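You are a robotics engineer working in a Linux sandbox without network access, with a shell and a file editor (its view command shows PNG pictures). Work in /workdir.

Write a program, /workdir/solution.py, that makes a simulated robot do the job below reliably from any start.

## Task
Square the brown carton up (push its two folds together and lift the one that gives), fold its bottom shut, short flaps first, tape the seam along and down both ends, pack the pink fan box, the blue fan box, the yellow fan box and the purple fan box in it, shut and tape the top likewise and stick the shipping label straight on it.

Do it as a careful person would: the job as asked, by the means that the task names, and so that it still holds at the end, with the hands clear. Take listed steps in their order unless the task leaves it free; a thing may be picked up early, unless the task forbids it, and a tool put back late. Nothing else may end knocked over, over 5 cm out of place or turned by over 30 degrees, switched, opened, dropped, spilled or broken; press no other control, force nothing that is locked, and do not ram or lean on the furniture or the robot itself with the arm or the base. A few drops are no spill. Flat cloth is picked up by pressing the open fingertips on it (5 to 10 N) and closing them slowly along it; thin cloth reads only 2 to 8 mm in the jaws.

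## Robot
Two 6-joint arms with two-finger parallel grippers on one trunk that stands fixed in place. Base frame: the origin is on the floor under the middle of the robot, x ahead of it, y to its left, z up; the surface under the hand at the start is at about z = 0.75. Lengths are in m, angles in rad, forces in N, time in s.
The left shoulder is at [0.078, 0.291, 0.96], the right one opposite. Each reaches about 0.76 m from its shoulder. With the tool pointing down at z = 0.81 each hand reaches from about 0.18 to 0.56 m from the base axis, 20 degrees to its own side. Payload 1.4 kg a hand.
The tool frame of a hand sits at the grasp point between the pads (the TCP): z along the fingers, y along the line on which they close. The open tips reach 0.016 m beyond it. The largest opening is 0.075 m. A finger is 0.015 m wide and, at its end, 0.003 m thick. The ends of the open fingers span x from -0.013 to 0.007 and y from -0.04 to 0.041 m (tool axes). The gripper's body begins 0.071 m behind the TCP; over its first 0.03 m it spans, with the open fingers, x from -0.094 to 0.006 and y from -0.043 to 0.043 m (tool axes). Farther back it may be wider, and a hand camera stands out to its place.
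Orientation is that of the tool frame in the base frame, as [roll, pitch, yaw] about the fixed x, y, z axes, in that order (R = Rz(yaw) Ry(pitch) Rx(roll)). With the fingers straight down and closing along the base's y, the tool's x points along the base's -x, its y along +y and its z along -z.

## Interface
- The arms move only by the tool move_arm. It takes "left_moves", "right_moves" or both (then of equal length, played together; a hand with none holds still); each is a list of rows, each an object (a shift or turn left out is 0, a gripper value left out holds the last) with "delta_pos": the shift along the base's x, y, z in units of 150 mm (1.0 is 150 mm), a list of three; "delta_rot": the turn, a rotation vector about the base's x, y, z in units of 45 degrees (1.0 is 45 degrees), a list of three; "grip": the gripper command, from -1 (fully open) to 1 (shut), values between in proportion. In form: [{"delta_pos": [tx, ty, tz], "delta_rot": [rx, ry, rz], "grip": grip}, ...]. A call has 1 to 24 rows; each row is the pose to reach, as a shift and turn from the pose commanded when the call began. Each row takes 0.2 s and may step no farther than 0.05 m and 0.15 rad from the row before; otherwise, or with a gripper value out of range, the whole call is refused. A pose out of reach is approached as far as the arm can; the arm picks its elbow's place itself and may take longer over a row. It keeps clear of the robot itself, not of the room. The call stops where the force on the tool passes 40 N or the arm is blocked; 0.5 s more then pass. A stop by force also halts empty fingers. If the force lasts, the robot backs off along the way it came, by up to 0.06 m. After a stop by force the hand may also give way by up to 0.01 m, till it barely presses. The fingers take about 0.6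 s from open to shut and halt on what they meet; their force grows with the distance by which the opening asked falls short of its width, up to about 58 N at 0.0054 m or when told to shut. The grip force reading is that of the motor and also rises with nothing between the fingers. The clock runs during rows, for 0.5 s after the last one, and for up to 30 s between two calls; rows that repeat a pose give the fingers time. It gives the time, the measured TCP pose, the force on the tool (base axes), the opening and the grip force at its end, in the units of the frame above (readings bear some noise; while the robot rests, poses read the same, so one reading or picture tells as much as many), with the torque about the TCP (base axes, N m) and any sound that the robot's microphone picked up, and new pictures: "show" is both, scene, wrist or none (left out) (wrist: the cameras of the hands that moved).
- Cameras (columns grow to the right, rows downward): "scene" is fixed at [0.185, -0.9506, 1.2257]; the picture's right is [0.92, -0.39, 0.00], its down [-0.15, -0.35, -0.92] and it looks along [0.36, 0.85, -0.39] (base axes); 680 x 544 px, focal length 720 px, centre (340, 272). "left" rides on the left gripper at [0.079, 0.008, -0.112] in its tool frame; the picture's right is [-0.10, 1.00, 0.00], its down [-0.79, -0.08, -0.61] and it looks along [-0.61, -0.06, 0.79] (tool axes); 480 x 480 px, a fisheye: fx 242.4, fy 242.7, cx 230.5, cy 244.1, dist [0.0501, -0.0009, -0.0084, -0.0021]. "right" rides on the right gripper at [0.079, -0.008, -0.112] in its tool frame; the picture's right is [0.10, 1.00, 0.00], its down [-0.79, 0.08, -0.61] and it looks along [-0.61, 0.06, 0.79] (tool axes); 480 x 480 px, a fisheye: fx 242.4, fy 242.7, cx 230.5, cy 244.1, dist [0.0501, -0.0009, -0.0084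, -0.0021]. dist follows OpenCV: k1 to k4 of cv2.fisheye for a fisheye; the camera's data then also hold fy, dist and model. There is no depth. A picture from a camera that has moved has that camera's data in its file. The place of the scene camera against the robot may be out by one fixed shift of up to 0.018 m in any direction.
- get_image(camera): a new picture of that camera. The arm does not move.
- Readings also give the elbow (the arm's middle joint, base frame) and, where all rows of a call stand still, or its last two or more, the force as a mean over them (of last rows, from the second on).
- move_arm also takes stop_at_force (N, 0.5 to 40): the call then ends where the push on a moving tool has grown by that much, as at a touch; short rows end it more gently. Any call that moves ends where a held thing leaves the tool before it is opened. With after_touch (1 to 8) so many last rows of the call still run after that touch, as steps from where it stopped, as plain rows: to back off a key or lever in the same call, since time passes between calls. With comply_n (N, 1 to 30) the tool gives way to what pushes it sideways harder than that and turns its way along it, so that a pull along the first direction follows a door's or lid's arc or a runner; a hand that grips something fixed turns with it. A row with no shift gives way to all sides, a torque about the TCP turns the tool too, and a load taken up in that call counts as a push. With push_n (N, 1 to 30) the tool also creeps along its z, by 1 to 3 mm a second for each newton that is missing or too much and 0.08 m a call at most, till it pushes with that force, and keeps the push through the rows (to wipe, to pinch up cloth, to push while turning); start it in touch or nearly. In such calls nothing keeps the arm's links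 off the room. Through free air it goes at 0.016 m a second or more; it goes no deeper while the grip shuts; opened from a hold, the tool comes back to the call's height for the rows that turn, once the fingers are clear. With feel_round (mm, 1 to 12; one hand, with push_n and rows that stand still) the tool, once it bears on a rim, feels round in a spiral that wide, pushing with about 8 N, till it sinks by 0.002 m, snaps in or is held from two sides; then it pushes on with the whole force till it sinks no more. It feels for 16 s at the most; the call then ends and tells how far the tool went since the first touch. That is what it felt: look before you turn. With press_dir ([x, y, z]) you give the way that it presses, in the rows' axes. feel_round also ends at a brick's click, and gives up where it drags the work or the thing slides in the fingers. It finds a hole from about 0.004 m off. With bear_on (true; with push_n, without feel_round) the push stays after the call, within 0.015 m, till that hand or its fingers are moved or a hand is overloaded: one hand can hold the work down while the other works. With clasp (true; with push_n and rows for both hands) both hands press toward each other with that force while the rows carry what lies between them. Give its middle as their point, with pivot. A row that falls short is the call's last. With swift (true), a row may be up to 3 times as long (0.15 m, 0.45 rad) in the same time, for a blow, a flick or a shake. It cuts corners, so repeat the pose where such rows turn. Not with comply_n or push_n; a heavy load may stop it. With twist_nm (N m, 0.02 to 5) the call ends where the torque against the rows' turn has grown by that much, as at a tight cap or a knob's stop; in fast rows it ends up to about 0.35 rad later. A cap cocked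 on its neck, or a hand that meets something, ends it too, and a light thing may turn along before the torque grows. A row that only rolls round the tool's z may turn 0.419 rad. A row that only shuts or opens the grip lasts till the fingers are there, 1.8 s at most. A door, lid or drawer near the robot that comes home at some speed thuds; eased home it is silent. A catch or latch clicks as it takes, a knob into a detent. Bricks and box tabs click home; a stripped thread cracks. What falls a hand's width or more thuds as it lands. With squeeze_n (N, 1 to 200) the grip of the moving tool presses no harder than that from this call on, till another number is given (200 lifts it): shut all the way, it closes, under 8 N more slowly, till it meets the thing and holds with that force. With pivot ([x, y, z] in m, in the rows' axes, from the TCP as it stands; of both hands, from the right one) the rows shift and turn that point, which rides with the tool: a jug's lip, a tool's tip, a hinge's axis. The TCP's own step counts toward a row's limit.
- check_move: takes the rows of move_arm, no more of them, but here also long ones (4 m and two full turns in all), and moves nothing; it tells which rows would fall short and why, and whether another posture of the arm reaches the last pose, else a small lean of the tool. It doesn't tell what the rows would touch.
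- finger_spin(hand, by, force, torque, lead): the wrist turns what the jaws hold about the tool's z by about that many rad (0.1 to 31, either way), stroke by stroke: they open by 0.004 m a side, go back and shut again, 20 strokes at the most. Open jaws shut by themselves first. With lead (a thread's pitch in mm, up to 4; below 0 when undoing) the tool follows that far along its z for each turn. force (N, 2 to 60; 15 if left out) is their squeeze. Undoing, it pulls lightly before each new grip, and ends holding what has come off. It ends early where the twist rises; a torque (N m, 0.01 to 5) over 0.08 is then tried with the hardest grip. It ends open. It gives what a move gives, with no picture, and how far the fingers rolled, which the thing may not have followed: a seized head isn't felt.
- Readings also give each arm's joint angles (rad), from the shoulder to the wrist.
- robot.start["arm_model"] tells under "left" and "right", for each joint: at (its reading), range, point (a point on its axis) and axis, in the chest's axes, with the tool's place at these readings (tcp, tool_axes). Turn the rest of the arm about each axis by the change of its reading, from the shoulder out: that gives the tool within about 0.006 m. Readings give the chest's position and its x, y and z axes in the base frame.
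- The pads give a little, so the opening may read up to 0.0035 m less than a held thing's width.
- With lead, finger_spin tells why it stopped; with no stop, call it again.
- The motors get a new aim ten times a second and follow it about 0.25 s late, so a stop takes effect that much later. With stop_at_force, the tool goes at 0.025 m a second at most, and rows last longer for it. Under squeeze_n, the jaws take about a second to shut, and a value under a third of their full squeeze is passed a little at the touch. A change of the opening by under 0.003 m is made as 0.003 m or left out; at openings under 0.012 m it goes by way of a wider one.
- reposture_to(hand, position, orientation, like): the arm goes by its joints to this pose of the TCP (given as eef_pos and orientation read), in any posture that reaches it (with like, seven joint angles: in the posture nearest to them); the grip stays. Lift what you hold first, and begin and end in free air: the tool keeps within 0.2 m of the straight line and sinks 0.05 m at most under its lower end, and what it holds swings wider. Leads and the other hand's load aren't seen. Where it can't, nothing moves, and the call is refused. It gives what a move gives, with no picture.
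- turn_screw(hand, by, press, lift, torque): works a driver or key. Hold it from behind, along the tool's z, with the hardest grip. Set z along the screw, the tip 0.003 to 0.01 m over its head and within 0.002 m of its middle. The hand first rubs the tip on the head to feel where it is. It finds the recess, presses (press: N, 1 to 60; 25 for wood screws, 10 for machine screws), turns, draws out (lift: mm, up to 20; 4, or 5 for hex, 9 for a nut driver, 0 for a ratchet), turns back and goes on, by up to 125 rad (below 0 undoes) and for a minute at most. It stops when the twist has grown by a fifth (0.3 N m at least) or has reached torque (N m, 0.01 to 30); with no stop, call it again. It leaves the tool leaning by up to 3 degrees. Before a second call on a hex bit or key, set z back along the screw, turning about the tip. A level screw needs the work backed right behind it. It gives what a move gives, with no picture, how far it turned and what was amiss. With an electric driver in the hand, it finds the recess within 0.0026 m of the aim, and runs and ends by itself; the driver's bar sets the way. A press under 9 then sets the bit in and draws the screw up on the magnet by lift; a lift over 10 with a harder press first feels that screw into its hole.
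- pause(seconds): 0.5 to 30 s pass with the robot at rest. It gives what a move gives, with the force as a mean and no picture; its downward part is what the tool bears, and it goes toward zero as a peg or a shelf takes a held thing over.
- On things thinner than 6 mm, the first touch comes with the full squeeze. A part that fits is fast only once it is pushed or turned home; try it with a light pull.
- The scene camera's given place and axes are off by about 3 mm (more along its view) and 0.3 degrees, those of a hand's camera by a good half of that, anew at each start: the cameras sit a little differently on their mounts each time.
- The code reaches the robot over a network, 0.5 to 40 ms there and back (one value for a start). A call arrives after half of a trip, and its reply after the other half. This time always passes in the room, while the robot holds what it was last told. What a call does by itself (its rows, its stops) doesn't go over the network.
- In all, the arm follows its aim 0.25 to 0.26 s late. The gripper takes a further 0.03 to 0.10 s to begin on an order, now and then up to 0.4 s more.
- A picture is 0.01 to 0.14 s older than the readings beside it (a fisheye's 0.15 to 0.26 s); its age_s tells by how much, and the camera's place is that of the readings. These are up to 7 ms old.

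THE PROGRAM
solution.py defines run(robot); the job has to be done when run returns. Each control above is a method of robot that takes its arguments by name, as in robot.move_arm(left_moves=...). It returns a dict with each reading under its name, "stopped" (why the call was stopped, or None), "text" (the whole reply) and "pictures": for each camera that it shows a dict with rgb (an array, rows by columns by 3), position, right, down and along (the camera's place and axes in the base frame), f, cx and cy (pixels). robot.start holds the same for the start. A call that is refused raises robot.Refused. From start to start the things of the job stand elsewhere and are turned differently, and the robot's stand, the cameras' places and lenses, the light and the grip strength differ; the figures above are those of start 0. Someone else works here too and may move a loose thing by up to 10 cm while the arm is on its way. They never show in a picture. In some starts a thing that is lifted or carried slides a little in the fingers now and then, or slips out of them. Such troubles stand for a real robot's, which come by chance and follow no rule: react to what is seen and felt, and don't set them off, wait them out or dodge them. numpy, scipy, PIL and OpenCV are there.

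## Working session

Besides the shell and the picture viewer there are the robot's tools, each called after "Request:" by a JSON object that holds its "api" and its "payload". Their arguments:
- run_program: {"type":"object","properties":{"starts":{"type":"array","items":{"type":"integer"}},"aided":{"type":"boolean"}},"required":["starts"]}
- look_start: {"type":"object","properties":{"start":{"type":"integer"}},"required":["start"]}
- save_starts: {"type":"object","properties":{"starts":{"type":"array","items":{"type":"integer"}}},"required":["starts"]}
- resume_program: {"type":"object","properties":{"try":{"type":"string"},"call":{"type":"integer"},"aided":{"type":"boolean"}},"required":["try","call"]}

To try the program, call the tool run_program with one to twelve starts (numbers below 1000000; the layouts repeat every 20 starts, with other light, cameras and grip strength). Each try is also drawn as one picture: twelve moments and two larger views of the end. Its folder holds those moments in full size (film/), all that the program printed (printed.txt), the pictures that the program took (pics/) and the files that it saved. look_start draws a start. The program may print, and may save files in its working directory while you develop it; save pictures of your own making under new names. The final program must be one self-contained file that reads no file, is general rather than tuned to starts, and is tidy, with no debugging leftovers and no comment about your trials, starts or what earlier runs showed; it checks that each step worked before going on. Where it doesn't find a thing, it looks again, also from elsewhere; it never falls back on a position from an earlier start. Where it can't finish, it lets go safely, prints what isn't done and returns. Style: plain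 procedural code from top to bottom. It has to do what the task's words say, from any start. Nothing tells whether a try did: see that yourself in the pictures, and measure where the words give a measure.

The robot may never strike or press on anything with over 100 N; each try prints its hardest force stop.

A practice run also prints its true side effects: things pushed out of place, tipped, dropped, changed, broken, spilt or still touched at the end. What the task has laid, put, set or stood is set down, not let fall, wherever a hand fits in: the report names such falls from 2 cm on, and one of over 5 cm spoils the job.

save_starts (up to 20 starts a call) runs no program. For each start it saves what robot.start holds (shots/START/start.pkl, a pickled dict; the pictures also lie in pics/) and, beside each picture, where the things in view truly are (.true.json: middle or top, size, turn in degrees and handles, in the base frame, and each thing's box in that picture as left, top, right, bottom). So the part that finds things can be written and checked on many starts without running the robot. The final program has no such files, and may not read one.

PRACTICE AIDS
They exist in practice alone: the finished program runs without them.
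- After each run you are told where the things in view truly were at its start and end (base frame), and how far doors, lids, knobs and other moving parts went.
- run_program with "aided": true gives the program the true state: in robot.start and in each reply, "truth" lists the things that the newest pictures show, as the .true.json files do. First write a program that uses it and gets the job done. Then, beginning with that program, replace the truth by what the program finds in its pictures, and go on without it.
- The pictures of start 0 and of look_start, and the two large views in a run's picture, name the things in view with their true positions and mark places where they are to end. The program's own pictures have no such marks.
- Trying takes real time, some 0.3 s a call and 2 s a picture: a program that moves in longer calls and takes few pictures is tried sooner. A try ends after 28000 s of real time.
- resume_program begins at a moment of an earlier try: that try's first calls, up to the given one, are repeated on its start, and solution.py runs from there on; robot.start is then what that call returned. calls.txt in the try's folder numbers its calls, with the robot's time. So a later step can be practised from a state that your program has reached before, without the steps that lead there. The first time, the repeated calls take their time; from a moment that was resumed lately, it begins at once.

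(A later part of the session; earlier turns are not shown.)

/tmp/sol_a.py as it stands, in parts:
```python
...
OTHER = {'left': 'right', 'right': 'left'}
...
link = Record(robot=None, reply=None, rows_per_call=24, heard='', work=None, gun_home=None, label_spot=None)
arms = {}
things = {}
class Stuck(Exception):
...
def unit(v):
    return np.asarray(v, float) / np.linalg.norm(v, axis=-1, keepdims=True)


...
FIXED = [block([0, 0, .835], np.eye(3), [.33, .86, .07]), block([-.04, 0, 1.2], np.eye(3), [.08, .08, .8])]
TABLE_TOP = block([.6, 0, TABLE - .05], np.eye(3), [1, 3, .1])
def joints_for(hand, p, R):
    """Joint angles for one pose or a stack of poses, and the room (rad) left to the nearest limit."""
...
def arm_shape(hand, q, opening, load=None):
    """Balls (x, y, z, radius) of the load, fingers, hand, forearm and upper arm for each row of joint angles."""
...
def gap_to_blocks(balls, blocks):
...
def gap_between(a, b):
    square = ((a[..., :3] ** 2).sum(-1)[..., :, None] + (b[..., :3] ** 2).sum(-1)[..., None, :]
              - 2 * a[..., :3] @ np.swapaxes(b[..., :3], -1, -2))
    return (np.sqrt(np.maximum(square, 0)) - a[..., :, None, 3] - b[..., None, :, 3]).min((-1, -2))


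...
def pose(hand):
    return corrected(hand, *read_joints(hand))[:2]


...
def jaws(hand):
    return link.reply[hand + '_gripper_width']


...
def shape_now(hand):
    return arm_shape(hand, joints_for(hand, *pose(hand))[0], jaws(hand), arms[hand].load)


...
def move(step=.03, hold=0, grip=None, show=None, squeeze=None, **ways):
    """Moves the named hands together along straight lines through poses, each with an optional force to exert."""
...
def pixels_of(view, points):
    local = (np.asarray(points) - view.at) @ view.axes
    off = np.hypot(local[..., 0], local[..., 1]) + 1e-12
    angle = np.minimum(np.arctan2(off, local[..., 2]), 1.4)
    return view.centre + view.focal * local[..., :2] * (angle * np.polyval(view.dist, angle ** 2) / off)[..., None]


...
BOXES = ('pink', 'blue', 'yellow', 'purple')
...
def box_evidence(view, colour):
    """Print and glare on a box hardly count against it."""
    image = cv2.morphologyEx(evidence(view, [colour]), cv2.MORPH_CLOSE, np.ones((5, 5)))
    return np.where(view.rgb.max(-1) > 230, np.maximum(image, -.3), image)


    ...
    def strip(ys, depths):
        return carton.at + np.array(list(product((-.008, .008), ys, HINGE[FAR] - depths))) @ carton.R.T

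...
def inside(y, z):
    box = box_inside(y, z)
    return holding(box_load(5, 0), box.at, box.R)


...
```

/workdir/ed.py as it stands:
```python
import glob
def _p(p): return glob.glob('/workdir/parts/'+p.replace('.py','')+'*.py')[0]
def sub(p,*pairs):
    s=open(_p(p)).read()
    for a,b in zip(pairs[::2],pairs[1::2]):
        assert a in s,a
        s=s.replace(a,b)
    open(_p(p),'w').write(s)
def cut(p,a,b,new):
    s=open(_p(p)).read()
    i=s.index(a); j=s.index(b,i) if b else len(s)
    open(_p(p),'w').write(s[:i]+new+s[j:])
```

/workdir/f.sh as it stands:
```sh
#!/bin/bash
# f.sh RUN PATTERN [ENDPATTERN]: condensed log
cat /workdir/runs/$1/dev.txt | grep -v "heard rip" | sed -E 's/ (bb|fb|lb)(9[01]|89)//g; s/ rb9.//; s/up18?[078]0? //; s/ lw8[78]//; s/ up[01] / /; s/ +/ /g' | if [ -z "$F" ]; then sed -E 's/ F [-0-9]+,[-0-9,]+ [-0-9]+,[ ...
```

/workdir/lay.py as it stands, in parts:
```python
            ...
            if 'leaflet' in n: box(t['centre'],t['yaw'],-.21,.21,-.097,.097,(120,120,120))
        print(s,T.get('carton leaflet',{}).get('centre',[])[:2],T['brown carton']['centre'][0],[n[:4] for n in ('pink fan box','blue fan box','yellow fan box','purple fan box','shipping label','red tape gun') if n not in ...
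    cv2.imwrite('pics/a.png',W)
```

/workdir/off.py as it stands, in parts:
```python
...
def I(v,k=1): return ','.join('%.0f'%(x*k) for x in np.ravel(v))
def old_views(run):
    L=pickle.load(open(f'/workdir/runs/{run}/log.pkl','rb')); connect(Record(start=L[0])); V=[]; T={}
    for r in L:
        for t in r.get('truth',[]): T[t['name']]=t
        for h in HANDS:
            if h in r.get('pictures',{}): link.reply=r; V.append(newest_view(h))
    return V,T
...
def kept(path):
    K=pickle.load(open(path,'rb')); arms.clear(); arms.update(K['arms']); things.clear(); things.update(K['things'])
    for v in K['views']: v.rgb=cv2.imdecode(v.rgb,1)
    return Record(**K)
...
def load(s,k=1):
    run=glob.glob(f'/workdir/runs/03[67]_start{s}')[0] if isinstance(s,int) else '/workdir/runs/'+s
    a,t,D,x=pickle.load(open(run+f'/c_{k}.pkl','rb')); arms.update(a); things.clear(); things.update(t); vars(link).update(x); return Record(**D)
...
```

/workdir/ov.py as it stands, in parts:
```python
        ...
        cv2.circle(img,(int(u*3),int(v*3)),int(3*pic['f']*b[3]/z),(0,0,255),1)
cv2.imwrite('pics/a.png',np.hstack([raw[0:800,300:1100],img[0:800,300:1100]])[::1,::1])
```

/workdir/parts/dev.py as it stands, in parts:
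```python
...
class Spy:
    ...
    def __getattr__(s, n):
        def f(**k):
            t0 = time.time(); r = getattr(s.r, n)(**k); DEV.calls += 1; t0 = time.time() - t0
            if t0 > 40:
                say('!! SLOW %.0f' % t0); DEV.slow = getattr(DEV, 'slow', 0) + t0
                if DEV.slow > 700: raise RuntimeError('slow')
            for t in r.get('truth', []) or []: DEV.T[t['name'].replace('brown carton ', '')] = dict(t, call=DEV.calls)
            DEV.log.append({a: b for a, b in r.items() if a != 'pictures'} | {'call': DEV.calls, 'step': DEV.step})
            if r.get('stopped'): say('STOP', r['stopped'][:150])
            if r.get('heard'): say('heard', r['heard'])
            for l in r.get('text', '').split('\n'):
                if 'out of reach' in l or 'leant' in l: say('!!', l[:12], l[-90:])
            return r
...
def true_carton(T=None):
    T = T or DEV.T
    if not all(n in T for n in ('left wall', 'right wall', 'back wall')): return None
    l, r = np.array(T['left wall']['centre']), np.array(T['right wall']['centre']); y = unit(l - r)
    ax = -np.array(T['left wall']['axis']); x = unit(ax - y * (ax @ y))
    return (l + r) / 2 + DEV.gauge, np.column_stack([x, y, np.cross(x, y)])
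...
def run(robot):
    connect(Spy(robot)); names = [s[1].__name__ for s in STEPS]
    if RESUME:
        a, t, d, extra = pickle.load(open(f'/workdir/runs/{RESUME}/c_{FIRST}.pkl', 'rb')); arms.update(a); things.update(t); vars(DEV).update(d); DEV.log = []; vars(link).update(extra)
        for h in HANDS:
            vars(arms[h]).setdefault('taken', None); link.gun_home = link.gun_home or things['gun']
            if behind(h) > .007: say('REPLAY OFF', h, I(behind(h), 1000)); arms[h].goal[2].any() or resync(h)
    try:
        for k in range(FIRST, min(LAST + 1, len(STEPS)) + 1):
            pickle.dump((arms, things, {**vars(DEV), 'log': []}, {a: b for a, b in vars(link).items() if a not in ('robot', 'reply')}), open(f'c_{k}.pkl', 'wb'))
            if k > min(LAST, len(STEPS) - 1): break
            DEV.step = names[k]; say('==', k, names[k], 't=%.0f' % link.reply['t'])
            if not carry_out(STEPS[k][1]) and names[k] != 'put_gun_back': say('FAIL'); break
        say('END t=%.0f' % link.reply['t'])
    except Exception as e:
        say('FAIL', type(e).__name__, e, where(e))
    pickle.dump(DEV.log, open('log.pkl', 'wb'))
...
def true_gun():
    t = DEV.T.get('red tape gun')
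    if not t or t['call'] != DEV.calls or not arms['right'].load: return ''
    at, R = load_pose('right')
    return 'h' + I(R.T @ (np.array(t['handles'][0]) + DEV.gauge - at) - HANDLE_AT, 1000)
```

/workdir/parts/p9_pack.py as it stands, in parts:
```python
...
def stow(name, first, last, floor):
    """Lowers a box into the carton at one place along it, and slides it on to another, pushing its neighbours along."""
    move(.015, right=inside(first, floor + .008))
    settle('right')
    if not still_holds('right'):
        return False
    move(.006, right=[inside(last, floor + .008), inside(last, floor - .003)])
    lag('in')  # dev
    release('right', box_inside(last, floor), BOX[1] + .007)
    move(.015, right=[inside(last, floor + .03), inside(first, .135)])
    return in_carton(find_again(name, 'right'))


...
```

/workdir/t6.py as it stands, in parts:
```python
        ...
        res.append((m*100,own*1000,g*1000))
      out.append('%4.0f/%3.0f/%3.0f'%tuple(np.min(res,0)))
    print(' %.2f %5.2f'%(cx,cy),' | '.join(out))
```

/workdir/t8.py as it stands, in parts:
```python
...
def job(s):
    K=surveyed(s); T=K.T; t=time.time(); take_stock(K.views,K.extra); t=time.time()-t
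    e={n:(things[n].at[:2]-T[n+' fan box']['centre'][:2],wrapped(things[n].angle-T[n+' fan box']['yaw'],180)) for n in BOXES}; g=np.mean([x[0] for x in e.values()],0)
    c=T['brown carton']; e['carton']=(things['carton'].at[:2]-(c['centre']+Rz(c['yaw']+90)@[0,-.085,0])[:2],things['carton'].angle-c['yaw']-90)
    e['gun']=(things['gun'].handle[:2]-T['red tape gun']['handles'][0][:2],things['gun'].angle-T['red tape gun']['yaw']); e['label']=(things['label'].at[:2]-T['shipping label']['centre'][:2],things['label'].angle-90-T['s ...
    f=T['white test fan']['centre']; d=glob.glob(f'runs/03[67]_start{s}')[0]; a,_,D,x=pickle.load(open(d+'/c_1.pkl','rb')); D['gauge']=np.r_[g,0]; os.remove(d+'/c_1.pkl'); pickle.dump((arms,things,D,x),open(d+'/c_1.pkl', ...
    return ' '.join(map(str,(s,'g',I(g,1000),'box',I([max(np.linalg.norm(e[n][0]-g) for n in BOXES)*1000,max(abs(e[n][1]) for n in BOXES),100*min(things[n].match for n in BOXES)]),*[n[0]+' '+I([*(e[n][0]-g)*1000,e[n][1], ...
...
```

```bash
cd /workdir; for s in 185 186 195; do sed -n '/== 14/,/== 15/p' runs/073_start$s/dev.txt | grep -v "again\|== 14" | cut -c1-90; done; F=1 W=175 ./f.sh 073_start198 "== 9" "TROUBLE" | grep -v "again\|pick"
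```

```text
#834 plan (30, -1) 0 20 393,-195,856 40
#849 label -2,-6,-0 0.82 379,-202,940 -139 22 923,957
#854 !! SLOW 64
#855 == 15 smooth_label t=1673
#716 plan (30, -1) 15 20 435,-139,856 5
#729 label -4,0,-2 0.95 455,-138,940 -142 21 924,957
#735 !! SLOW 155
#736 == 15 smooth_label t=1478
#729 plan (15, -1) 40 20 460,-133,856 26
#741 label -4,-9,-0 0.96 462,-134,939 -138 22 921,957
#747 !! SLOW 109
#748 == 15 smooth_label t=1513
#310 == 9 splay_near_flap t=632
#310 fold left (0.02, -45) 85
#311 fold right (-0.02, (0, 0), (0, 0), 120) 18
#319 0 100 d-0,-1,-2 d6,0,-3 C 423,-161,802 y-139/0 F -1,1,8 2,1,-0
#320 0 90 d0,-1,-2 d-2,0,-7 C 423,-161,802 y-139/0 ft-25 F -4,-6,6 6,5,0
#322 1 114 d1,-1,-2 d7,1,-4 C 423,-161,802 y-139/0 ft-34 F -2,-5,6 4,5,2
#323 0 113 d-0,-0,-3 d7,-0,-6 C 423,-161,802 y-139/0 ft-55 F -4,-1,6 6,2,4
#324 0 106 d-1,-1,-2 d8,1,-5 C 423,-161,802 y-139/0 ft-73 F -2,-0,7 2,2,4
#325 0 97 d-3,-1,-2 d9,2,-4 C 423,-161,802 y-139/0 ft-89 F -1,0,6 -1,1,5
#326 0 88 d-4,-1,-2 d9,2,-1 C 423,-161,802 y-139/0 ft-109 F 0,0,4 -2,0,5
#327 out d0,-2,-1 d1,3,-1 C 423,-161,802 y-139/0 ft-55 F 1,-0,6 -3,-1,-1
#338 seen 422,-158,803 y41 s92 4,0,-58,0 0.97 C 423,-161,802 y-139/0 ft-55 F -1,-0,0 -1,1,1
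#338 == 10 pack_boxes t=678
#362 down pink 370,75,30 -1,-1,4 -0,1,-1
#388 in d-2,1,1 d-2,2,8 C 423,-161,802 y-139/0 ft-55 F 0,0,1 -2,1,7
#406 down blue 370,75,30 -1,-0,4 -1,1,-1
#432 in d-2,-0,0 d-1,15,9 C 434,-170,802 y-139/0 ft-55 F 1,-1,0 -1,-0,6
#454 down yellow 370,75,0 1,-1,4 -0,1,0
#477 in d3,-3,6 d0,11,10 C 436,-175,802 y-139/0 ft-55 F 0,1,0 -3,1,3
#500 down purple 370,75,0 1,0,4 -1,0,1
#527 in d1,-7,8 d2,-0,2 C 440,-178,802 y-139/0 ft-55 F -0,-0,-0 0,0,1
#530 == 11 shut_top t=1018
#538 seen 437,-177,803 y41 s92 1,0,-55,0 0.82 C 440,-178,802 y-139/0 ft-55 F -0,-0,-0 -1,-0,0
#538 prop (15, 12, 150) 29
#538 fold left (0.042, (28, 16), (-8, 0), -90) 30
#539 fold right (-0.042, (5, 0), (25, 0), 90) 33
#545 0 100,100 d-4,1,0 d1,-6,-3 C 440,-178,802 y-139/0 ft-55 F -2,2,-0 3,-2,0
#546 0 99,92 d-4,-1,2 d-0,1,-6 C 440,-178,802 y-139/0 ft-55 lt21 rt14 F -2,1,1 4,-3,0
#548 1 118,116 d-1,2,2 d-1,-7,-5 C 440,-178,802 y-139/0 ft-55 lt28 rt26 F -2,3,2 1,-4,1
#549 0 122,128 d-3,-3,5 d0,-8,-1 C 440,-178,802 y-139/0 ft-55 lt43 rt43 F -0,1,3 2,-4,2
#550 0 127,117 d-3,-6,5 d-1,-1,-5 C 440,-178,802 y-139/0 ft-55 lt66 rt58 F -2,1,4 1,-2,3
#551 0 134,100 d-0,-14,5 d-2,2,-7 C 440,-178,802 y-139/0 ft-55 lt82 rt73 F 2,-2,5 -3,-2,4
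#552 0 137,90 d-3,-8,1 d2,2,-4 C 440,-178,802 y-139/0 ft-55 lt95 rt90 F 1,-2,4 1,0,4
#553 prop d-3,-7,0 d-6,7,-3 C 440,-178,802 y-139/0 ft-55 lt98 rt90 F 1,-1,4 -2,1,18
#554 0 100 d-3,-7,-3 d-7,7,-3 C 440,-178,802 y-139/0 ft-55 lt98 rt115 F 4,-5,3 -4,3,18
#558 3 169 d-4,-5,2 d-7,6,-3 C 440,-178,802 y-139/0 ft-55 lt98 rt126 F 3,-3,4 -3,5,18
#562 3 200 d-4,-17,13 d-8,7,-3 C 440,-178,802 y-139/0 ft-55 lt98 rt126 F 6,-6,4 -6,7,18
#564 out d-4,3,-1 d-7,5,-3 C 440,-178,802 y-139/0 ft-55 lt98 rt76 F 1,-1,0 -1,-0,17
#564 fold left (0.035, (25, 8), (-45, -36), -90) 73
#570 0 100 d2,3,-7 d-6,6,-3 C 440,-178,802 y-139/0 ft-55 lt98 rt76 F 1,-1,-0 -0,1,17
#572 1 106 d-5,11,-8 d-9,4,-4 C 431,-186,802 y-133/0 ft-55 lt98 rt76 F 3,8,4 -7,-5,11
#576 3 165 d9,9,-6 d-8,3,-4 C 431,-187,802 y-132/0 ft-55 lt98 rt76 F 5,8,5 -7,-6,14
#580 3 200 d24,7,-8 d-8,3,-4 C 430,-187,802 y-132/0 bt4 ft-55 lt98 rt76 F 7,9,8 -7,-6,17
#581 0 180 d17,20,-19 d-11,-2,-4 C 422,-196,802 y-126/0 bt4 ft-55 lt98 rt76 F 4,7,11 -5,-6,16
#582 0 185 d24,20,-4 d-10,-3,-4 C 422,-196,802 y-126/0 bt5 ft-55 lt98 rt76 F 4,7,13 -2,-2,16
#586 3 200 d30,21,12 d-7,-2,-3 C 422,-196,802 y-126/0 bt6 ft-55 lt98 lw89 rt77 F 2,7,19 -0,1,18
#588 free d29,18,17 d-1,-6,-5 C 422,-196,802 y-126/0 bt6 ft-55 lt68 lw89 rt77 F 3,5,23 2,0,0
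#588 fold right (0.01, (30, 42), (-15, -15), 150) 52
#591 0 100 d30,18,17 d-49,-7,-13 C 422,-196,802 y-126/0 old bt6 ft-80 lt59 lw89 rt77 F 4,7,24 -8,-11,4
#594 2 131 d28,18,16 d13,12,33 C 422,-196,802 y-126/0 old bt6 lt59 lw89 rt77 F 8,12,22 -5,-4,13
#594 TROUBLE a flap does not follow the fingers shut_top:1684 fold:1583
```

```bash
cd /workdir; cat parts/p7_flaps.py
```

```text
# ---------------------------------------------------------------- the flaps

CREASE = (.38, .23, .38, .23)
STRADDLE = .04
PAST_LEVEL = (115, 135, 153)


def folding_pose(side, way, angle, along, lean, pitch, twist):
    """Fingertips that push an upper flap inward (way 1) or outward (-1) at this angle, with the force that it takes."""
    carton = things['carton']
    middle, facing, _ = carton.plates[side]
    depth = np.interp(angle, [30, 110], [.022, .04 if side in (LEFT, RIGHT) else .022])
    flap, finger = Ry(-angle), Ry(-way * max(way * angle, -lean))
    tip = vec(0, along, HINGE[side]) + flap[:, 2] * FLAP + finger @ [.005 * way, 0, -depth]
    effort = ([0, 55], [0, 1]) if carton.upper[side] < -25 else ([0, 15, 45], [0, 1.3, 1])
    force = CREASE[side] / (FLAP - depth) * np.interp(way * (angle - carton.upper[side]), *effort)
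    push = -way * force / (finger[:, 0] @ flap[:, 0]) * facing @ finger[:, 0]
    return middle + facing @ tip, facing @ Ry(way * lean) @ Rx(pitch) @ Rz(twist) @ DOWN, push


def folding_option(hand, side, end, along, leans, pitches, twist, blocks, beyond=()):
    """A way to bend an upper flap to an angle and perhaps on through further ones. It starts above the flap's edge."""
    start = min(things['carton'].upper[side], 85)
    way = np.sign(end - start)
    poses = [folding_pose(side, way, angle, along, *[np.interp(way * angle, [20, 90], pair) for pair in (leans, pitches)], twist)
             for angle in np.r_[np.linspace(start, end, 7), beyond]]
    poses.insert(0, shifted(poses[0], things['carton'].R @ OUTWARD[side] * .022 * way))
    poses.insert(0, shifted(poses[0], -.04 * poses[0][1][:, 2]))
    return option(hand, poses, blocks, along=along, pitch=pitches[1], bonus=leans[0] / 5000 - abs(along) / 20,
                  hold=(along, leans, pitches, twist),  # dev
                  )


def short_flap_options(hand, beyond):
    side, carton = LEFT if hand == 'left' else RIGHT, things['carton']
    blocks = obstacles('carton') + [carton.plates[4 + 2 * FAR], shifted(carton.plates[4 + 2 * NEAR], -.012 * UP)]
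    s = SIDE[hand]
    leans = ((20, 5), (28, 16)) if hand == 'left' else ((20, 5), (10, 5), (5, 0))
    for lean, first, last, twist in product(leans, (8, -8, -25, 25), (8, 16, 0, -10), (-90, -115)):
        yield folding_option(hand, side, 95, s * .042, lean, (s * first, s * last), s * twist, blocks, beyond)


def reach_flaps(*choices):
    for choice in choices:
        say('fold', choice.hand, choice.hold, I(choice.room, 1000))  # dev
        travel(choice.hand, choice.poses[0], opening=max(choice.opening, .002))
    move(.015, **{choice.hand: choice.poses[1] for choice in choices})
    settle(*[choice.hand for choice in choices])


def fold(**ways):
    """Takes flaps round, pushing harder where one lags. A hand that is not named takes up the level part of the push."""
    effort = dict.fromkeys(ways, 1)
    backing = {hand: arms[hand].goal for hand in HANDS if hand not in ways}
    for row in zip(*ways.values()):
        for _ in range(4):
            goals = {hand: (p, R, force * effort[hand]) for hand, (p, R, force) in zip(ways, row)}
            level = sum(force for _, _, force in goals.values()) * [1, 1, 0]
            if not move(.012, **goals, **{hand: (p, R, force * UP - level) for hand, (p, R, force) in backing.items()}):
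                raise Stuck('a flap is jammed')
            short = {hand: (p - pose(hand)[0]) @ force / max(np.linalg.norm(force), 1) for hand, (p, _, force) in goals.items()}
            effort = {hand: np.clip(effort[hand] + 25 * short[hand], .8, 2) for hand in ways}
            if max(short.values()) < .005:
                break
        lag(_, I(list(effort.values()), 100))  # dev
        if max(map(abs, short.values())) > .027:
            raise Stuck('a flap does not follow the fingers')


def leave_flaps(*choices):
    ways = {hand: [(*arms[hand].goal[:2], arms[hand].goal[2] * UP)] * 3 for hand in HANDS}
    move(.015, **{**ways, **{choice.hand: [choice.poses[n][:2] for n in (8, 6, 0)] for choice in choices}})
    lag('out')  # dev


def set_flaps(angles):
    update_carton(upper=[angles.get(side, angle) for side, angle in enumerate(things['carton'].upper)])


def fold_short_flaps():
    """Folds both short flaps in at once, so that the carton stays put, and so far that they spring back to level."""
    plan = best_of(pairings(*[short_flap_options(hand, PAST_LEVEL) for hand in HANDS]), 'fold the short flaps')
    reach_flaps(plan.left, plan.right)
    fold(left=plan.left.poses[2:], right=plan.right.poses[2:])
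    wait(10)
    leave_flaps(plan.left, plan.right)
    set_flaps({LEFT: 90, RIGHT: 90})


def long_flap_plan():
    blocks = obstacles('carton')
    far = [folding_option('left', FAR, 90, along, (lean, 8), (pitch, -36), -90, blocks)
           for along, lean, pitch in product((.02, .035), (25, 15), (-30, -45, -55))]
    near = [folding_option('right', NEAR, 90, along, (first, lean), (pitch, pitch), twist, blocks)
            for along, lean, pitch, twist in product((.01, .03), (42, 35), (0, -15, -30), (180, 150))
            for first in ((lean,) if things['carton'].upper[NEAR] > -25 else (30, 20, 10))]
    return best_of(pairings(far, near), 'fold the long flaps')


def straddle(plan):
    """The left hand, which holds the far flap, spreads its fingers over the seam and frees the right hand."""
    carton = things['carton']
    R = carton.R @ Rx(plan.left.pitch) @ Rz(-90) @ DOWN
    finger = carton.at + carton.R @ [STRADDLE / 2, plan.left.along, HINGE[FAR] + .005]
    tipped = turned(carton.R[:, 1] * .25) @ R
    opening = STRADDLE + np.clip((pose('left')[0] - finger) @ carton.R[:, 0] - .01, 0, .015)
    move(.012, grip={'left': opening}, hold=2, left=(finger - tipped[:, 1] * opening / 2, tipped, -7 * UP))
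    lag('spread')  # dev
    move(.012, left=(finger - R[:, 1] * opening / 2, R, -15 * UP))
    lag('straddle')  # dev
    move(.015, right=[plan.right.poses[-1][:2], shifted(plan.right.poses[-1][:2], carton.R @ [-.03, -.03, .05])])
    set_flaps({FAR: 90, NEAR: 90})
    lag('alone')  # dev


def fold_long_flaps():
    """While the far flap is folded, the right hand backs the carton straight opposite, or else it would spin."""
    plan = long_flap_plan()
    reach_flaps(plan.left, plan.right)
    opposite = things['carton'].R @ [0, plan.left.along + plan.right.along - .005, -.028]
    move(.012, right=[shifted(at, opposite) for at in plan.right.poses[1:3]])
    fold(left=plan.left.poses[2:])
    move(.015, left=[(*plan.left.poses[-1][:2], -16 * UP)] * 2,
         right=[shifted(plan.right.poses[1], opposite), plan.right.poses[1]])
    fold(right=plan.right.poses[2:])
    straddle(plan)


def short_bottom():
    to_work()
    fold_short_flaps()
    see_carton(flaps=(FAR, NEAR), shears=True)
    to_work(5)


def shut_top():
    """The right short flap comes to lie on a box and cannot be creased further, so the right hand keeps it down."""
    see_carton(flaps=(FAR, NEAR))
    to_work(6)
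    long = long_flap_plan()
    short = best_of(pairings(short_flap_options('left', PAST_LEVEL), short_flap_options('right', ())), 'fold the short flaps')
    carton = things['carton']
    flaps = [carton_at(carton.at, carton.R, upper=[angle] * 4).plates[4 + 2 * FAR] for angle in range(0, 91, 10)]
    blocks = obstacles('carton') + flaps + [carton.plates[4 + 2 * NEAR]]
    props = [option('right', [folding_pose(RIGHT, 1, 96, short.right.along, lean, pitch, twist)] * 9, blocks,
                    bonus=-np.hypot(lean, pitch) / 5000,
                    hold=(lean, pitch, twist),  # dev
                    )
             for lean, pitch, twist in product((5, 15, 25, 35), (0, -12, 12, 24), (115, 150, 180))]
    props = [pair.right for pair in pairings([short.left], props) if pair.room > .005]
    prop = best_of(pairings([long.left], props), 'hold the short flap down').right
    say('prop', prop.hold, I(prop.room, 1000))  # dev
    reach_flaps(short.left, short.right)
    fold(left=short.left.poses[2:9], right=short.right.poses[2:])
    move(.012, right=(*prop.poses[0][:2], -16 * UP))
    lag('prop')  # dev
    fold(left=short.left.poses[9:])
    wait(10)
    leave_flaps(short.left)
    set_flaps({LEFT: 90, RIGHT: 90})
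    reach_flaps(long.left)
    fold(left=long.left.poses[2:])
    move(.015, left=(*long.left.poses[-1][:2], -16 * UP), right=prop.poses[0][:2])
    set_flaps({FAR: 90})
    move(.015, right=shifted(prop.poses[0][:2], .03 * UP))
    lag('free')  # dev
    reach_flaps(long.right)
    fold(right=long.right.poses[2:])
    straddle(long)
```

```bash
cd /workdir; cat > e8.py <<'E'
from off import *
for d in sorted(glob.glob('runs/%s*'%sys.argv[1])):
    try: L=pickle.load(open(d+'/log.pkl','rb'))
    except Exception: continue
    ins=[l.split() for l in open(d+'/dev.txt') if ' in d' in l]
    if not ins: continue
    T={}; last={}; c0=None
    for r in L:
        for t in r.get('truth') or []: T[t['name'].replace('brown carton ','')]=dict(t,call=r['call'])
        if r['step']=='pack_boxes' or r['step']=='shut_top' and r['call']<int(ins[-1][0][1:])+12:
            a,b=np.array(T['left wall']['centre']),np.array(T['right wall']['centre']); y=unit(a-b); y*=np.sign(y[1]); c=(a+b)/2; c0=c if c0 is None else c0
            for n in BOXES:
                t=T[n+' fan box']
                if t['call']==r['call']: last[n]='%4.0f/%3.0f'%((t['centre']-c)@y*1000,t['centre'][2]*1000-700)
    print(d[5:],*last.values(),' lag',*[l[3][1:].split(',',1)[1] for l in ins],' slid',I((c-c0)@y,1000))
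E
python3 e8.py '0[67][23568]'
```

```text
065_start20  -89/ 77  -37/ 77   15/ 76  -45/117  lag 0,1 7,7 11,6 1,1  slid 1
065_start21  -55/ 77  299/ 70  122/ 70  278/ 70  lag 1,7  slid 0
065_start24  -88/ 77  -39/ 77   13/ 75  -47/117  lag -0,8 8,5 8,5 0,1  slid 3
065_start26  -81/ 77  -31/ 77   20/ 76  -40/117  lag -0,2 7,3 9,7 -2,4  slid -6
065_start29  -84/ 77  -33/ 77   19/ 76  -41/117  lag 1,1 5,3 6,5 -1,1  slid -4
065_start31  -88/ 80  -37/ 80   15/ 78  -43/120  lag 1,2 6,4 8,5 0,7  slid -5
065_start32  -82/ 77  -31/ 77   21/ 76  -40/117  lag 0,2 5,4 5,7 -1,4  slid -5
066_start102  -83/ 77  -33/ 77   20/ 76  -43/117  lag 2,1 6,2 13,7 0,5  slid -1
066_start105  -88/ 77  -36/ 77   14/ 75  -44/117  lag 2,1 6,5 5,4 -0,1  slid 0
066_start107  -85/ 77  -36/ 77   17/ 76  -42/117  lag -1,2 6,7 6,4 2,2  slid -1
066_start108  -84/ 77  -33/ 77   18/ 76  -40/117  lag -0,0 5,4 6,4 1,4  slid -5
066_start113  -70/ 77  -10/ 74   44/ 77  -27/116  lag 1,6 9,2 11,5 -0,1  slid -12
066_start114  -70/ 77  -10/ 74   42/ 77  -33/116  lag 2,6 7,6 8,3 -1,1  slid -10
066_start115  -90/ 77  -39/ 77   12/ 75  -46/117  lag 1,0 5,5 7,10 -1,5  slid 1
066_start117  -83/ 77  -33/ 77   19/ 76  -41/117  lag -1,2 5,4 8,5 -0,1  slid -3
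068_start127  -91/ 77  -36/ 77   20/ 76  -43/117  lag -2,1 8,8 9,8 -0,5  slid -6
068_start128  -94/ 77  -36/ 77   19/ 76  -42/117  lag 0,7 4,5 9,7 -1,3  slid -5
068_start130  -92/ 77  -36/ 77   20/ 76  -39/117  lag 0,4 6,5 9,5 -0,2  slid -5
068_start133  -68/ 77  -12/ 74   45/ 77  -15/115  lag 1,8 8,8 5,5 -0,2  slid -28
068_start134  -94/ 77  -35/ 77   19/ 76  -40/117  lag 1,0 4,5 6,13 -1,1  slid -5
068_start137  -95/ 77  -41/ 77   14/ 75  -44/117  lag 0,4 6,7 4,5 -2,6  slid -2
068_start139  -92/ 77  -33/ 77   21/ 76  -36/117  lag 1,1 8,5 7,12 -0,1  slid -6
072_start161  -89/ 77  -31/ 77   22/ 76  -33/117  lag 0,2 5,3 9,6 -1,0  slid -7
072_start162  -94/ 77  -41/ 77   16/ 76  -38/117  lag 0,0 2,5 2,2 -0,-0  slid -5
072_start163  -90/ 77  -37/ 77   20/ 76  -37/117  lag 0,6 7,6 7,6 1,2  slid -3
072_start164  -93/ 77  -36/ 77   19/ 76  -42/117  lag -0,1 6,5 12,5 -1,-0  slid -5
072_start167  -95/ 77  -37/ 77   18/ 76  -40/117  lag -1,5 4,4 10,6 1,0  slid -3
072_start171  -93/ 77  -37/ 77   20/ 76  -38/117  lag -1,2 8,6 8,8 2,6  slid -4
072_start174  -93/ 77  -37/ 77   18/ 76  -39/117  lag 1,4 5,6 10,6 0,5  slid -4
072_start176  -90/ 77  -35/ 77   22/ 76  -27/116  lag 0,-0 4,4 6,4 1,1  slid -7
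073_start183  -95/ 77  -43/ 77   13/ 75  -44/117  lag 1,5 5,7 4,3 1,5  slid -1
073_start185  -89/ 77  -33/ 77   22/ 76  -29/116  lag -1,1 7,6 8,6 -1,6  slid -7
073_start186  -95/ 77  -38/ 77   19/ 76  -39/117  lag -0,1 7,5 9,5 -0,3  slid -5
073_start188  -94/ 77  -37/ 77  -39/117   18/ 76  lag -0,6 6,4 8,7 -3,6  slid -6
073_start190  -92/ 77  -34/ 77   21/ 76  -41/117  lag 1,2 5,4 11,7 -1,6  slid -6
073_start191  -96/ 77  -45/ 77   11/ 75  -45/117  lag -2,4 6,4 3,4 -0,5  slid -0
073_start192  -93/ 77  -36/ 77   18/ 76  -40/117  lag 4,5 5,3 10,5 -1,2  slid -3
073_start193  -94/ 77  -36/ 77   19/ 76  -39/117  lag 1,6 4,6 10,7 0,2  slid -5
073_start195  -92/ 77  -36/ 77   19/ 76  -39/117  lag 2,1 6,5 8,7 -1,3  slid -6
073_start197  -93/ 77  -35/ 77   20/ 76  -44/117  lag 1,5 6,6 9,6 -2,6  slid -4
073_start198  -71/ 77  -11/ 74   46/ 77  -18/115  lag 2,8 15,9 11,10 -0,2  slid -25
073_start199  -95/ 77  -42/ 77   14/ 75  -43/117  lag 0,1 6,6 4,2 -0,1  slid -1
```

```bash
cd /workdir; python3 - <<'E'
from ed import *
sub('p9','''    """Lowers a box into the carton at one place along it, and slides it on to another, pushing its neighbours along."""
    move(.015, right=inside(first, floor + .008))
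''','''    """Lowers a box into the carton at one place along it, and takes it on to another, pushing its neighbours along.

    It first passes well above the edges of the bottom flaps, then backs off so that a finger fits in between.
    """
    move(.015, right=inside(first, floor + .016))
''','''    move(.006, right=[inside(last, floor + .008), inside(last, floor - .003)])
''','''    back = last + (first - last) / 4
    move(.006, right=[inside(y, floor + z) for y, z in ((last, .016), (back, .016), (back, .008), (last, .008), (last, -.003))])
''')
E
F=1 W=140 ./f.sh 073_start185 "== 10" "#445" | tail -28; F=1 W=140 ./f.sh 073_start185 "#755" "#77[3-9]" | head -12;  F=1 W=140 ./f.sh 073_start183 "== 9" "== 10" | grep -v '!!' | head -9
```

```text
#344 == 10 pack_boxes t=700
#350 again pink 1 0.81 1,12,-8
#356 again pink 1 0.75 0,-3,-0
#360 pick pink -1,-1,-0 -1,-0,1 13
#363 STOP stopped in row 8 (right hand): the held thing left the tool; the commanded pose is now the measured one
#366 again pink 1 0.85 39,-1,-171
#368 again pink 2 0.85 39,-1,-171
#374 again pink 1 0.81 -1,1,0
#379 pick pink -0,1,-1 -1,-1,0 17
#386 down pink 370,75,0 2,2,8 0,-0,-1
#390 again pink 1 0.81 0,-0,-0
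#396 again pink 1 0.81 -0,3,-0
#399 pick pink 1,1,1 -0,-0,0 22
#409 in d1,1,-0 d-0,-1,1 C 411,-164,802 y-140/0 ft-54 F 0,-0,-0 0,0,2
#412 again pink 1 0.65 2,6,1
#416 again blue 1 0.00 -135,121,87
#418 again blue 2 0.00 -196,146,63
#420 again blue 3 -0.05 -76,-4,-1
#422 again blue 4 0.09 -74,-4,-1
#424 again blue 5 0.21 -75,-3,-1
#426 TROUBLE failed to find the blue box pack_boxes:2087 pack:2068 shift_box:1998 move_box:1984 relocate:1187 fetch:1094 find_again:1054
#442 seen 422,-160,803 y41 s92 1,2,-56,3 0.92 C 411,-164,802 y-140/0 ft-54 F -2,0,-0 -0,1,-0
#443 again blue 1 0.68 -74,-3,-0
#445 again blue 2 0.72 -75,-3,-1
#755 STOP stopped in row 6 (right hand): the held thing left the tool; the commanded pose is now the measured one
#755 heard thud
#758 again gun 1 0.69 83,-104,-7
#760 again gun 2 0.68 85,-104,-6
#768 seen 427,-166,803 y41 s92 90,90,90,90 0.86 C 416,-170,802 y-139/0 bt90 ft90 lt90 rt90 F -0,1,0 0,0,-0
#769 tape seam 100
#771 tape left 100
#773 tape right 100
#351 == 9 splay_near_flap t=711
#351 fold left (0.02, -35) 94
#359 TROUBLE failed to move the left arm splay_near_flap:2014 reach_flaps:1562 travel:472
#377 seen 398,-40,803 y50 s93 3,3,2,2 0.96 C 400,-41,802 y-130/0 F -1,0,0 -0,1,-0
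#378 again pink 1 0.82 -2,0,0
#379 again blue 1 0.70 -0,1,1
#380 again yellow 1 0.84 -2,1,-1
#381 again purple 1 0.69 3,0,4
#382 again gun 1 0.93 2,1,1
```

```bash
cd /workdir; rm -f pics/a.png; cat > e7.py <<'E'
from off import *
K=kept('runs/073_start185/k0424_blue.pkl'); c=K.T['blue fan box']['centre']; print(c,things['blue'].place); row=[];r2=[]
for v in K.views:
    u=pixels_of(v,np.array([c]))[0]; u=np.clip(np.ravel(u)[:2],100,380).astype(int); s=np.s_[u[1]-100:u[1]+100,u[0]-100:u[0]+100]
    row.append(v.rgb[s]); r2.append(np.repeat(np.uint8(np.clip(box_evidence(v,'blue')[s]*127+128,0,255))[...,None],3,2))
K=kept('runs/073_start185/k0760_gun.pkl'); print(K.T['red tape gun'],things['table'].blocks[1][0]); r3=[cv2.resize(v.rgb,(333,333)) for v in K.views+kept(sorted(glob.glob('runs/073_start185/k079*_gun.pkl'))[0]).views][:3]
cv2.imwrite('pics/a.png',np.vstack([np.hstack(row),np.hstack(r2),np.pad(np.hstack(r3),((0,0),(0,1),(0,0)))])[...,::-1])
L=pickle.load(open('runs/073_start185/log.pkl','rb')); print([(t['name'],t['centre']) for r in L[:48] for t in r.get('truth') or [] if 'gun' in t['name'] or 'white test' in t['name']][-2:], L[754]['right_eef_pos'])
E
python3 e7.py; sed -n '/^def look(/,$p' parts/p3_see.py
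```

```text
[0.41, 0.148, 0.77] [  0.495   0.154 -14.515]
{'name': 'red tape gun', 'centre': [0.512, -0.525, 0.942], 'size': [0.307, 0.125, 0.058], 'yaw': 57.0, 'tilt': 38, 'foot_top_z': [0.842, 1.041], 'handles': [[0.477, -0.606, 0.977]], 'call': 754} [ 0.875 -0.965  0.75 ]
[('red tape gun', [0.528, -0.593, 0.779]), ('red tape gun', [0.528, -0.593, 0.779])] [0.4433, -0.6075, 0.926]
def look(hand, points, earlier=(), steepness=45, front=NONE):
    """Takes a free hand to where its camera sees the points well, from another side than the earlier views."""
    q = np.random.default_rng(len(earlier)).uniform(LOW + [1.2, .6, .7, .15, .2, .15], HIGH - [1.2, .7, .15, .15, .2, .15],
                                                    (30000, 6))
    q[0] = here = joints_for(hand, *arms[hand].goal[:2])[0]
    q[1::2] = here + (q[1::2] - here) * .4
    marks = arm_shape(hand, q, 0, Record(balls=np.c_[LENS[hand] + np.eye(4, 3), np.zeros(4)]))[:, :4, :3]
    lens, axes = marks[:, 3], marks[:, :3] - marks[:, 3:]
    sight = points - lens[:, None]
    local = unit(sight @ axes.transpose(0, 2, 1))
    down, across = np.degrees(np.arctan2(-local[..., 0], local[..., 2])), np.degrees(np.arcsin(local[..., 1]))
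    shown = (np.hypot(down - 37, across) < 53) & ((down < 29) | (abs(across) > down / 2 + 12))
    toward = points.mean(0) - lens
    score = (3 * shown.mean(1) - 3 * abs(np.linalg.norm(toward, axis=1) - .3) - np.linalg.norm((q - here) * SWEEP, axis=1)
             - abs(np.degrees(np.arcsin(-unit(toward)[:, 2])) - steepness) / 40 - 2 * unit(toward) @ front)
    for view in earlier:
        score += np.minimum(np.linalg.norm(unit(toward) - unit(points.mean(0) - view.at), axis=1), 1)
    order = np.argsort(-score)[:500]
    balls, neighbour = arm_shape(hand, q[order], jaws(hand), arms[hand].load or BETWEEN_FINGERS), room_taken(OTHER[hand])
    room = np.min([gap_to_blocks(balls, obstacles() + [TABLE_TOP]), gap_between(balls, neighbour) - .025,
                   gap_to_robot(balls)], axis=0)
    order = order[room > .02][:60]
    for n in order:
        way = lens[n] + np.linspace(.2, .9, 8)[:, None] * sight[n, :, None]
        score[n] -= 2 * (gap_between(np.pad(way, [(0, 0), (0, 0), (0, 1)]), neighbour) < .005).mean()
    for n in order[np.argsort(-score[order])]:
        goal = hand_at(hand, q[n])[:2]
        if np.allclose(joints_for(hand, *goal)[0], q[n]) and joints_for(hand, *goal)[1] > .05:
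            travel(hand, goal)
            return snap(hand)
    return []


def look_around(points, steepness, earlier=()):
    views = list(earlier)
    for hand in HANDS:
        views += look(OTHER[hand] if presses(hand) else hand, points, views, steepness)
    return views


def corners_of(shape):
    centre, R, half = shape
    return centre + (CORNERS * half) @ R.T
```

View /workdir/pics/a.png

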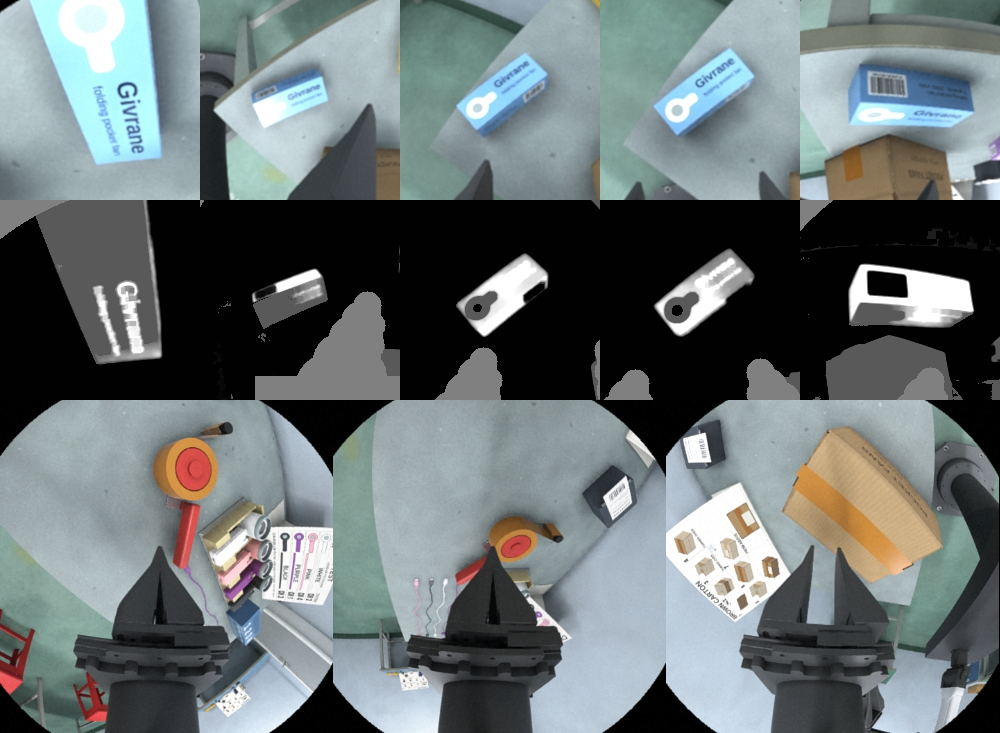

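```bash
cd /workdir; sed -n '1,/^def solid/p' parts/p3_see.py | grep -v "^$" | head -60; cat > e7.py <<'E'
from off import *
for d in sorted(glob.glob('runs/07[23]*')):
    try: L=pickle.load(open(d+'/log.pkl','rb'))
    except Exception: continue
    for k,r in enumerate(L):
        for l in r.get('text','').split('\n'):
            if 'leant' in l:
                h='right' if 'right' in l else 'left'
                f=[f for f in sorted(glob.glob(d+'/k*.pkl')) if int(f.split('/k')[-1][:4])<=r['call']][-1]; K=kept(f); o=[]
                for rr in (L[k-1],r):
                    if 'left_force' not in rr: continue
                    link.reply=rr; B=arm_shape(h,joints_for(h,*pose(h))[0],jaws(h))[0]
                    o.append({n:'%s@%d'%(I(gap_to_blocks(B[-32:-2],t.blocks),1000),gap_to_blocks(B[-32:-2,None],t.blocks).argmin()-32) for n,t in list(things.items())+[('top',Record(blocks=[TABLE_TOP])),('robot',Record(blocks=FIXED))] if gap_to_blocks(B[-32:-2],t.blocks)<.04})
                    o[-1]['arm']=I(gap_between(B,shape_now(OTHER[h])[0]),1000)
                print(d[-3:],r['call'],r['step'],l[:60],*o)
K=kept('runs/073_start185/k0424_blue.pkl'); v=K.views[0]; u=np.ravel(pixels_of(v,np.array([[.40,.165,.79],[.43,.165,.79]]))[0]).astype(int); print(v.rgb[u[1]-20:u[1]+21:10,u[0]], arms['left'].grey)
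E
python3 e7.py
```

```text
# ---------------------------------------------------------------- colours and outlines
TINTS = {'brown': (.26, -.31), 'orange': (.48, -.8), 'yellow': (.19, -.85), 'red': (1.06, -.09), 'pink': (.38, .09),
         'purple': (.4, .5), 'blue': (-.32, .28), 'floor': (-.14, -.09)}
CORNERS = np.array(list(product((-1, 1), repeat=3)), float)
EDGE_POINTS = np.array([p for p in product(np.linspace(-1, 1, 6), repeat=3) if (np.abs(p) == 1).sum() >= 2])
RIM_POINTS = np.array([Rx(angle) @ [0, 1, s] for angle in range(0, 360, 90) for s in np.arange(-1, 1, .4)])
def tint_of(rgb):
    """Log ratios of red and blue to green, which stay the same in light and shade."""
    logs = np.log(cv2.GaussianBlur(rgb.astype(np.float32), (0, 0), .9) + 3)
    return logs[..., ::2] - logs[..., 1:2]
def sampled(view, image, points):
    at = pixels_of(view, points).astype(np.float32)
    flat = at.reshape(-1, at.shape[-2], 2)
    return cv2.remap(image, flat[..., 0], flat[..., 1], cv2.INTER_LINEAR).reshape(at.shape[:-1] + image.shape[2:])
def hidden(view):
    """The pixels that may show the robot itself or lie outside the lens."""
    mask = np.ones(view.rgb.shape[:2], np.uint8)
    cv2.circle(mask, tuple(view.centre.astype(int)), int(view.focal[0] * 1.08), 0, -1)
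    cv2.fillPoly(mask, [OWN_HAND[2:]], 1)
    local = (view.balls[:, :3] - view.at) @ view.axes
    far = np.linalg.norm(local, axis=1)
    ahead = (local[:, 2] > .25 * far) & (far > .06)
    sizes = view.focal[0] * 1.25 * np.arcsin(np.minimum((view.balls[:, 3] + .004) / far, 1))
    for at, size in zip(pixels_of(view, view.balls[ahead, :3]), sizes[ahead]):
        cv2.circle(mask, tuple(at.astype(int)), int(size), 1, -1)
    return mask > 0
def learn_grey(views):
    """Notes the tint and the lightness of the bare table in each hand's camera."""
    spots = np.array(list(product(np.arange(.25, .7, .01), np.arange(-.6, .3, .01), [TABLE])))
    for hand in HANDS:
        seen = np.vstack([sampled(v, np.dstack([tint_of(v.rgb), np.log(np.float32(v.rgb.min(-1)) + 3)]), spots)
                          [sampled(v, np.float32(~hidden(v)), spots) > .9] for v in views if v.hand == hand])
        middle = np.zeros(3)
        for reach in (.3, .2, .12, .08, .06, .05):
            middle = np.median(seen[np.linalg.norm((seen - middle)[:, :2], axis=1) < reach], axis=0)
        arms[hand].grey, arms[hand].light = middle[:2], middle[2]
def evidence(view, colours):
    """For each pixel: 1 where it has one of the colours, -1 where it is bare, and near 0 where they may be hidden."""
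    if not hasattr(view, 'colour'):
        tint = tint_of(view.rgb) - np.float32(arms[view.hand].grey)
        pure = np.float32(list(TINTS.values()))
        along = tint @ pure.T
        share = along / (pure ** 2).sum(1)
        kept = np.clip(share, np.float32([.68 if name == 'orange' else 0 for name in TINTS]), 1.45)
        view.colour = (kept ** 2 * (pure ** 2).sum(1) - 2 * kept * along).argmin(-1)
        view.share = np.take_along_axis(share, view.colour[..., None], -1)[..., 0] * (view.colour < len(TINTS) - 1)
        view.trust = np.clip(cv2.blur(view.rgb.max(-1), (3, 3)) / np.float32(20) - .8, 0, 1)
        view.hidden = hidden(view)
    score = np.clip(view.share * 4 - 2, -1, 1)
    wanted = np.isin(view.colour, [list(TINTS).index(name) for name in colours])
    score = np.where(wanted, score, np.minimum(score, -.3))
    return np.float32(np.where(view.hidden, np.maximum(score, 0), score) * view.trust)
def solid(shape):
162 251 seal the right forearm leant on something, up to 5 N {'robot': '22@-15', 'arm': '34'} {'robot': '-6@-15', 'arm': '101'}
167 207 seal the left forearm leant on something, up to 8 N {'arm': '44'} {'arm': '41'}
171 818 seal the left forearm leant on something, up to 5 N {'arm': '20'} {'arm': '16'}
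171 819 seal the left forearm leant on something, up to 5 N {'arm': '16'} {'arm': '12'}
171 1022 seal the left forearm leant on something, up to 5 N {'arm': '25'} {'arm': '26'}
171 1023 seal the left forearm leant on something, up to 5 N {'arm': '26'} {'arm': '16'}
191 794 lay_label the right forearm leant on something, up to 4 N {'carton': '6@-15', 'gun': '19@-23', 'arm': '509'} {'carton': '11@-15', 'gun': '12@-22', 'top': '40@-31', 'arm': '509'}
197 737 lay_label the right forearm leant on something, up to 4 N {'carton': '7@-15', 'gun': '11@-18', 'arm': '510'} {'carton': '1@-16', 'gun': '1@-18', 'top': '38@-31', 'arm': '510'}
[[253 252 253]
 [198 252 252]
 [182 255 255]
 [180 252 253]
 [179 251 253]] [-0.087  0.022]
```

```bash
cd /workdir; for c in pink blue yellow purple; do echo -n "$c: "; grep -h "again $c" runs/06[5-9]*/dev.txt runs/07*/dev.txt | awk '$5<0.5{printf "%s/%s ",$4,$5} END{print "of",NR}' | cut -c1-420; done; cat > e7.py <<'E'
from off import *
for s in (190,191,197,185):
    d=f'runs/073_start{s}'; L=pickle.load(open(d+'/log.pkl','rb')); T={}; c0=None; o=[]
    for r in L:
        for t in r.get('truth') or []: T[t['name'].replace('brown carton ','')]=t
        if r['step'] in ('put_gun_back','lay_label','smooth_label'):
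            c=np.array(T['front top flap']['centre'])
            if c0 is not None and np.linalg.norm(c-c0)>.002: o.append('%s#%d %s'%(r['step'][:3],r['call'],I((c-c0)[:2],1000)))
            c0=c
    print(s,o,[l.strip() for l in open(d+'/dev.txt') if ' plan' in l])
E
python3 e7.py
```

```text
pink: 1/0.38 1/0.22 2/0.20 3/0.32 1/0.17 2/-0.04 3/0.22 4/0.35 1/0.24 2/0.22 3/0.37 1/0.48 1/0.48 2/0.48 1/0.46 1/0.46 of 287
blue: 2/0.37 2/0.43 2/0.45 1/0.00 2/0.00 3/-0.05 4/0.09 5/0.21 2/0.48 of 231
yellow: 1/0.40 1/0.31 1/0.49 of 291
purple: 1/0.47 1/0.44 1/0.47 1/0.00 2/0.43 1/0.46 of 253
190 [] ['#742 plan (15, -1) 25 20 443,-135,856 15']
191 [] ['#788 plan (30, -1) 10 20 435,-131,856 11']
197 ['lay#736 0,7', 'lay#737 1,6', 'lay#740 3,0'] ['#734 plan (30, -1) 5 20 370,-191,856 8']
185 [] ['#834 plan (30, -1) 0 20 393,-195,856 40']
```

```bash
cd /workdir; for d in runs/073*; do echo -n "${d: -3} "; grep -h "^#[0-9]* label " $d/dev.txt | cut -d' ' -f3-7 | tr '\n' '|'; grep -h " seen " $d/dev.txt | tail -1 | awk '{print $3,$4,$7,$9,$10}'; done; grep -h " plan" runs/073_start190/dev.txt
```

```text
183 2,-5,7 0.96 428,-11,940 -131 22|-4,0,0 0.88 428,-11,855 -130 0|400,-43,803 y50 0.85 402,-44,802 y-130/0
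185 -2,-6,-0 0.82 379,-202,940 -139 22|-3,-8,-1 0.88 378,-206,855 -139 0|426,-166,803 y41 0.84 416,-170,802 y-139/0
186 -4,0,-2 0.95 455,-138,940 -142 21|1,4,0 0.90 456,-137,855 -141 0|401,-167,803 y39 0.90 422,-170,802 y-141/0
188 -3,-5,-1 0.97 357,-200,940 -140 22|-2,-3,-1 0.76 356,-201,855 -139 0|405,-165,803 y41 0.88 392,-168,802 y-138/0
190 5,-5,-1 0.95 426,-134,940 -141 22|-14,-13,-0 0.94 411,-148,855 -143 0|408,-163,803 y39 0.87 392,-164,802 y-142/0
191 1,-12,2 0.94 442,-132,945 -142 20|1,5,0 0.84 446,-125,855 -141 0|400,-158,803 y38 0.89 410,-160,802 y-141/0
192 2,-4,1 0.95 439,-130,943 -140 22|2,4,1 0.96 438,-129,855 -140 0|400,-162,803 y39 0.89 403,-161,802 y-140/0
193 -2,0,0 0.97 368,-193,940 -138 22|1,4,0 0.94 369,-191,855 -138 0|398,-167,803 y42 0.91 402,-165,802 y-138/0
195 -4,-9,-0 0.96 462,-134,939 -138 22|-2,-3,0 0.88 462,-133,855 -138 0|427,-162,803 y42 0.88 432,-160,802 y-138/0
197 -4,-1,0 0.97 366,-189,942 -141 22|-1,5,0 0.90 369,-185,855 -141 0|404,-163,803 y39 0.90 404,-162,802 y-140/0
198 356,-106,803 y56 0.84 358,-106,802 y-126/0
199 0,0,-0 0.95 436,-127,942 -138 21|1,5,0 0.96 436,-127,855 -138 0|402,-162,803 y41 0.87 401,-162,802 y-139/0
#742 plan (15, -1) 25 20 443,-135,856 15
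```

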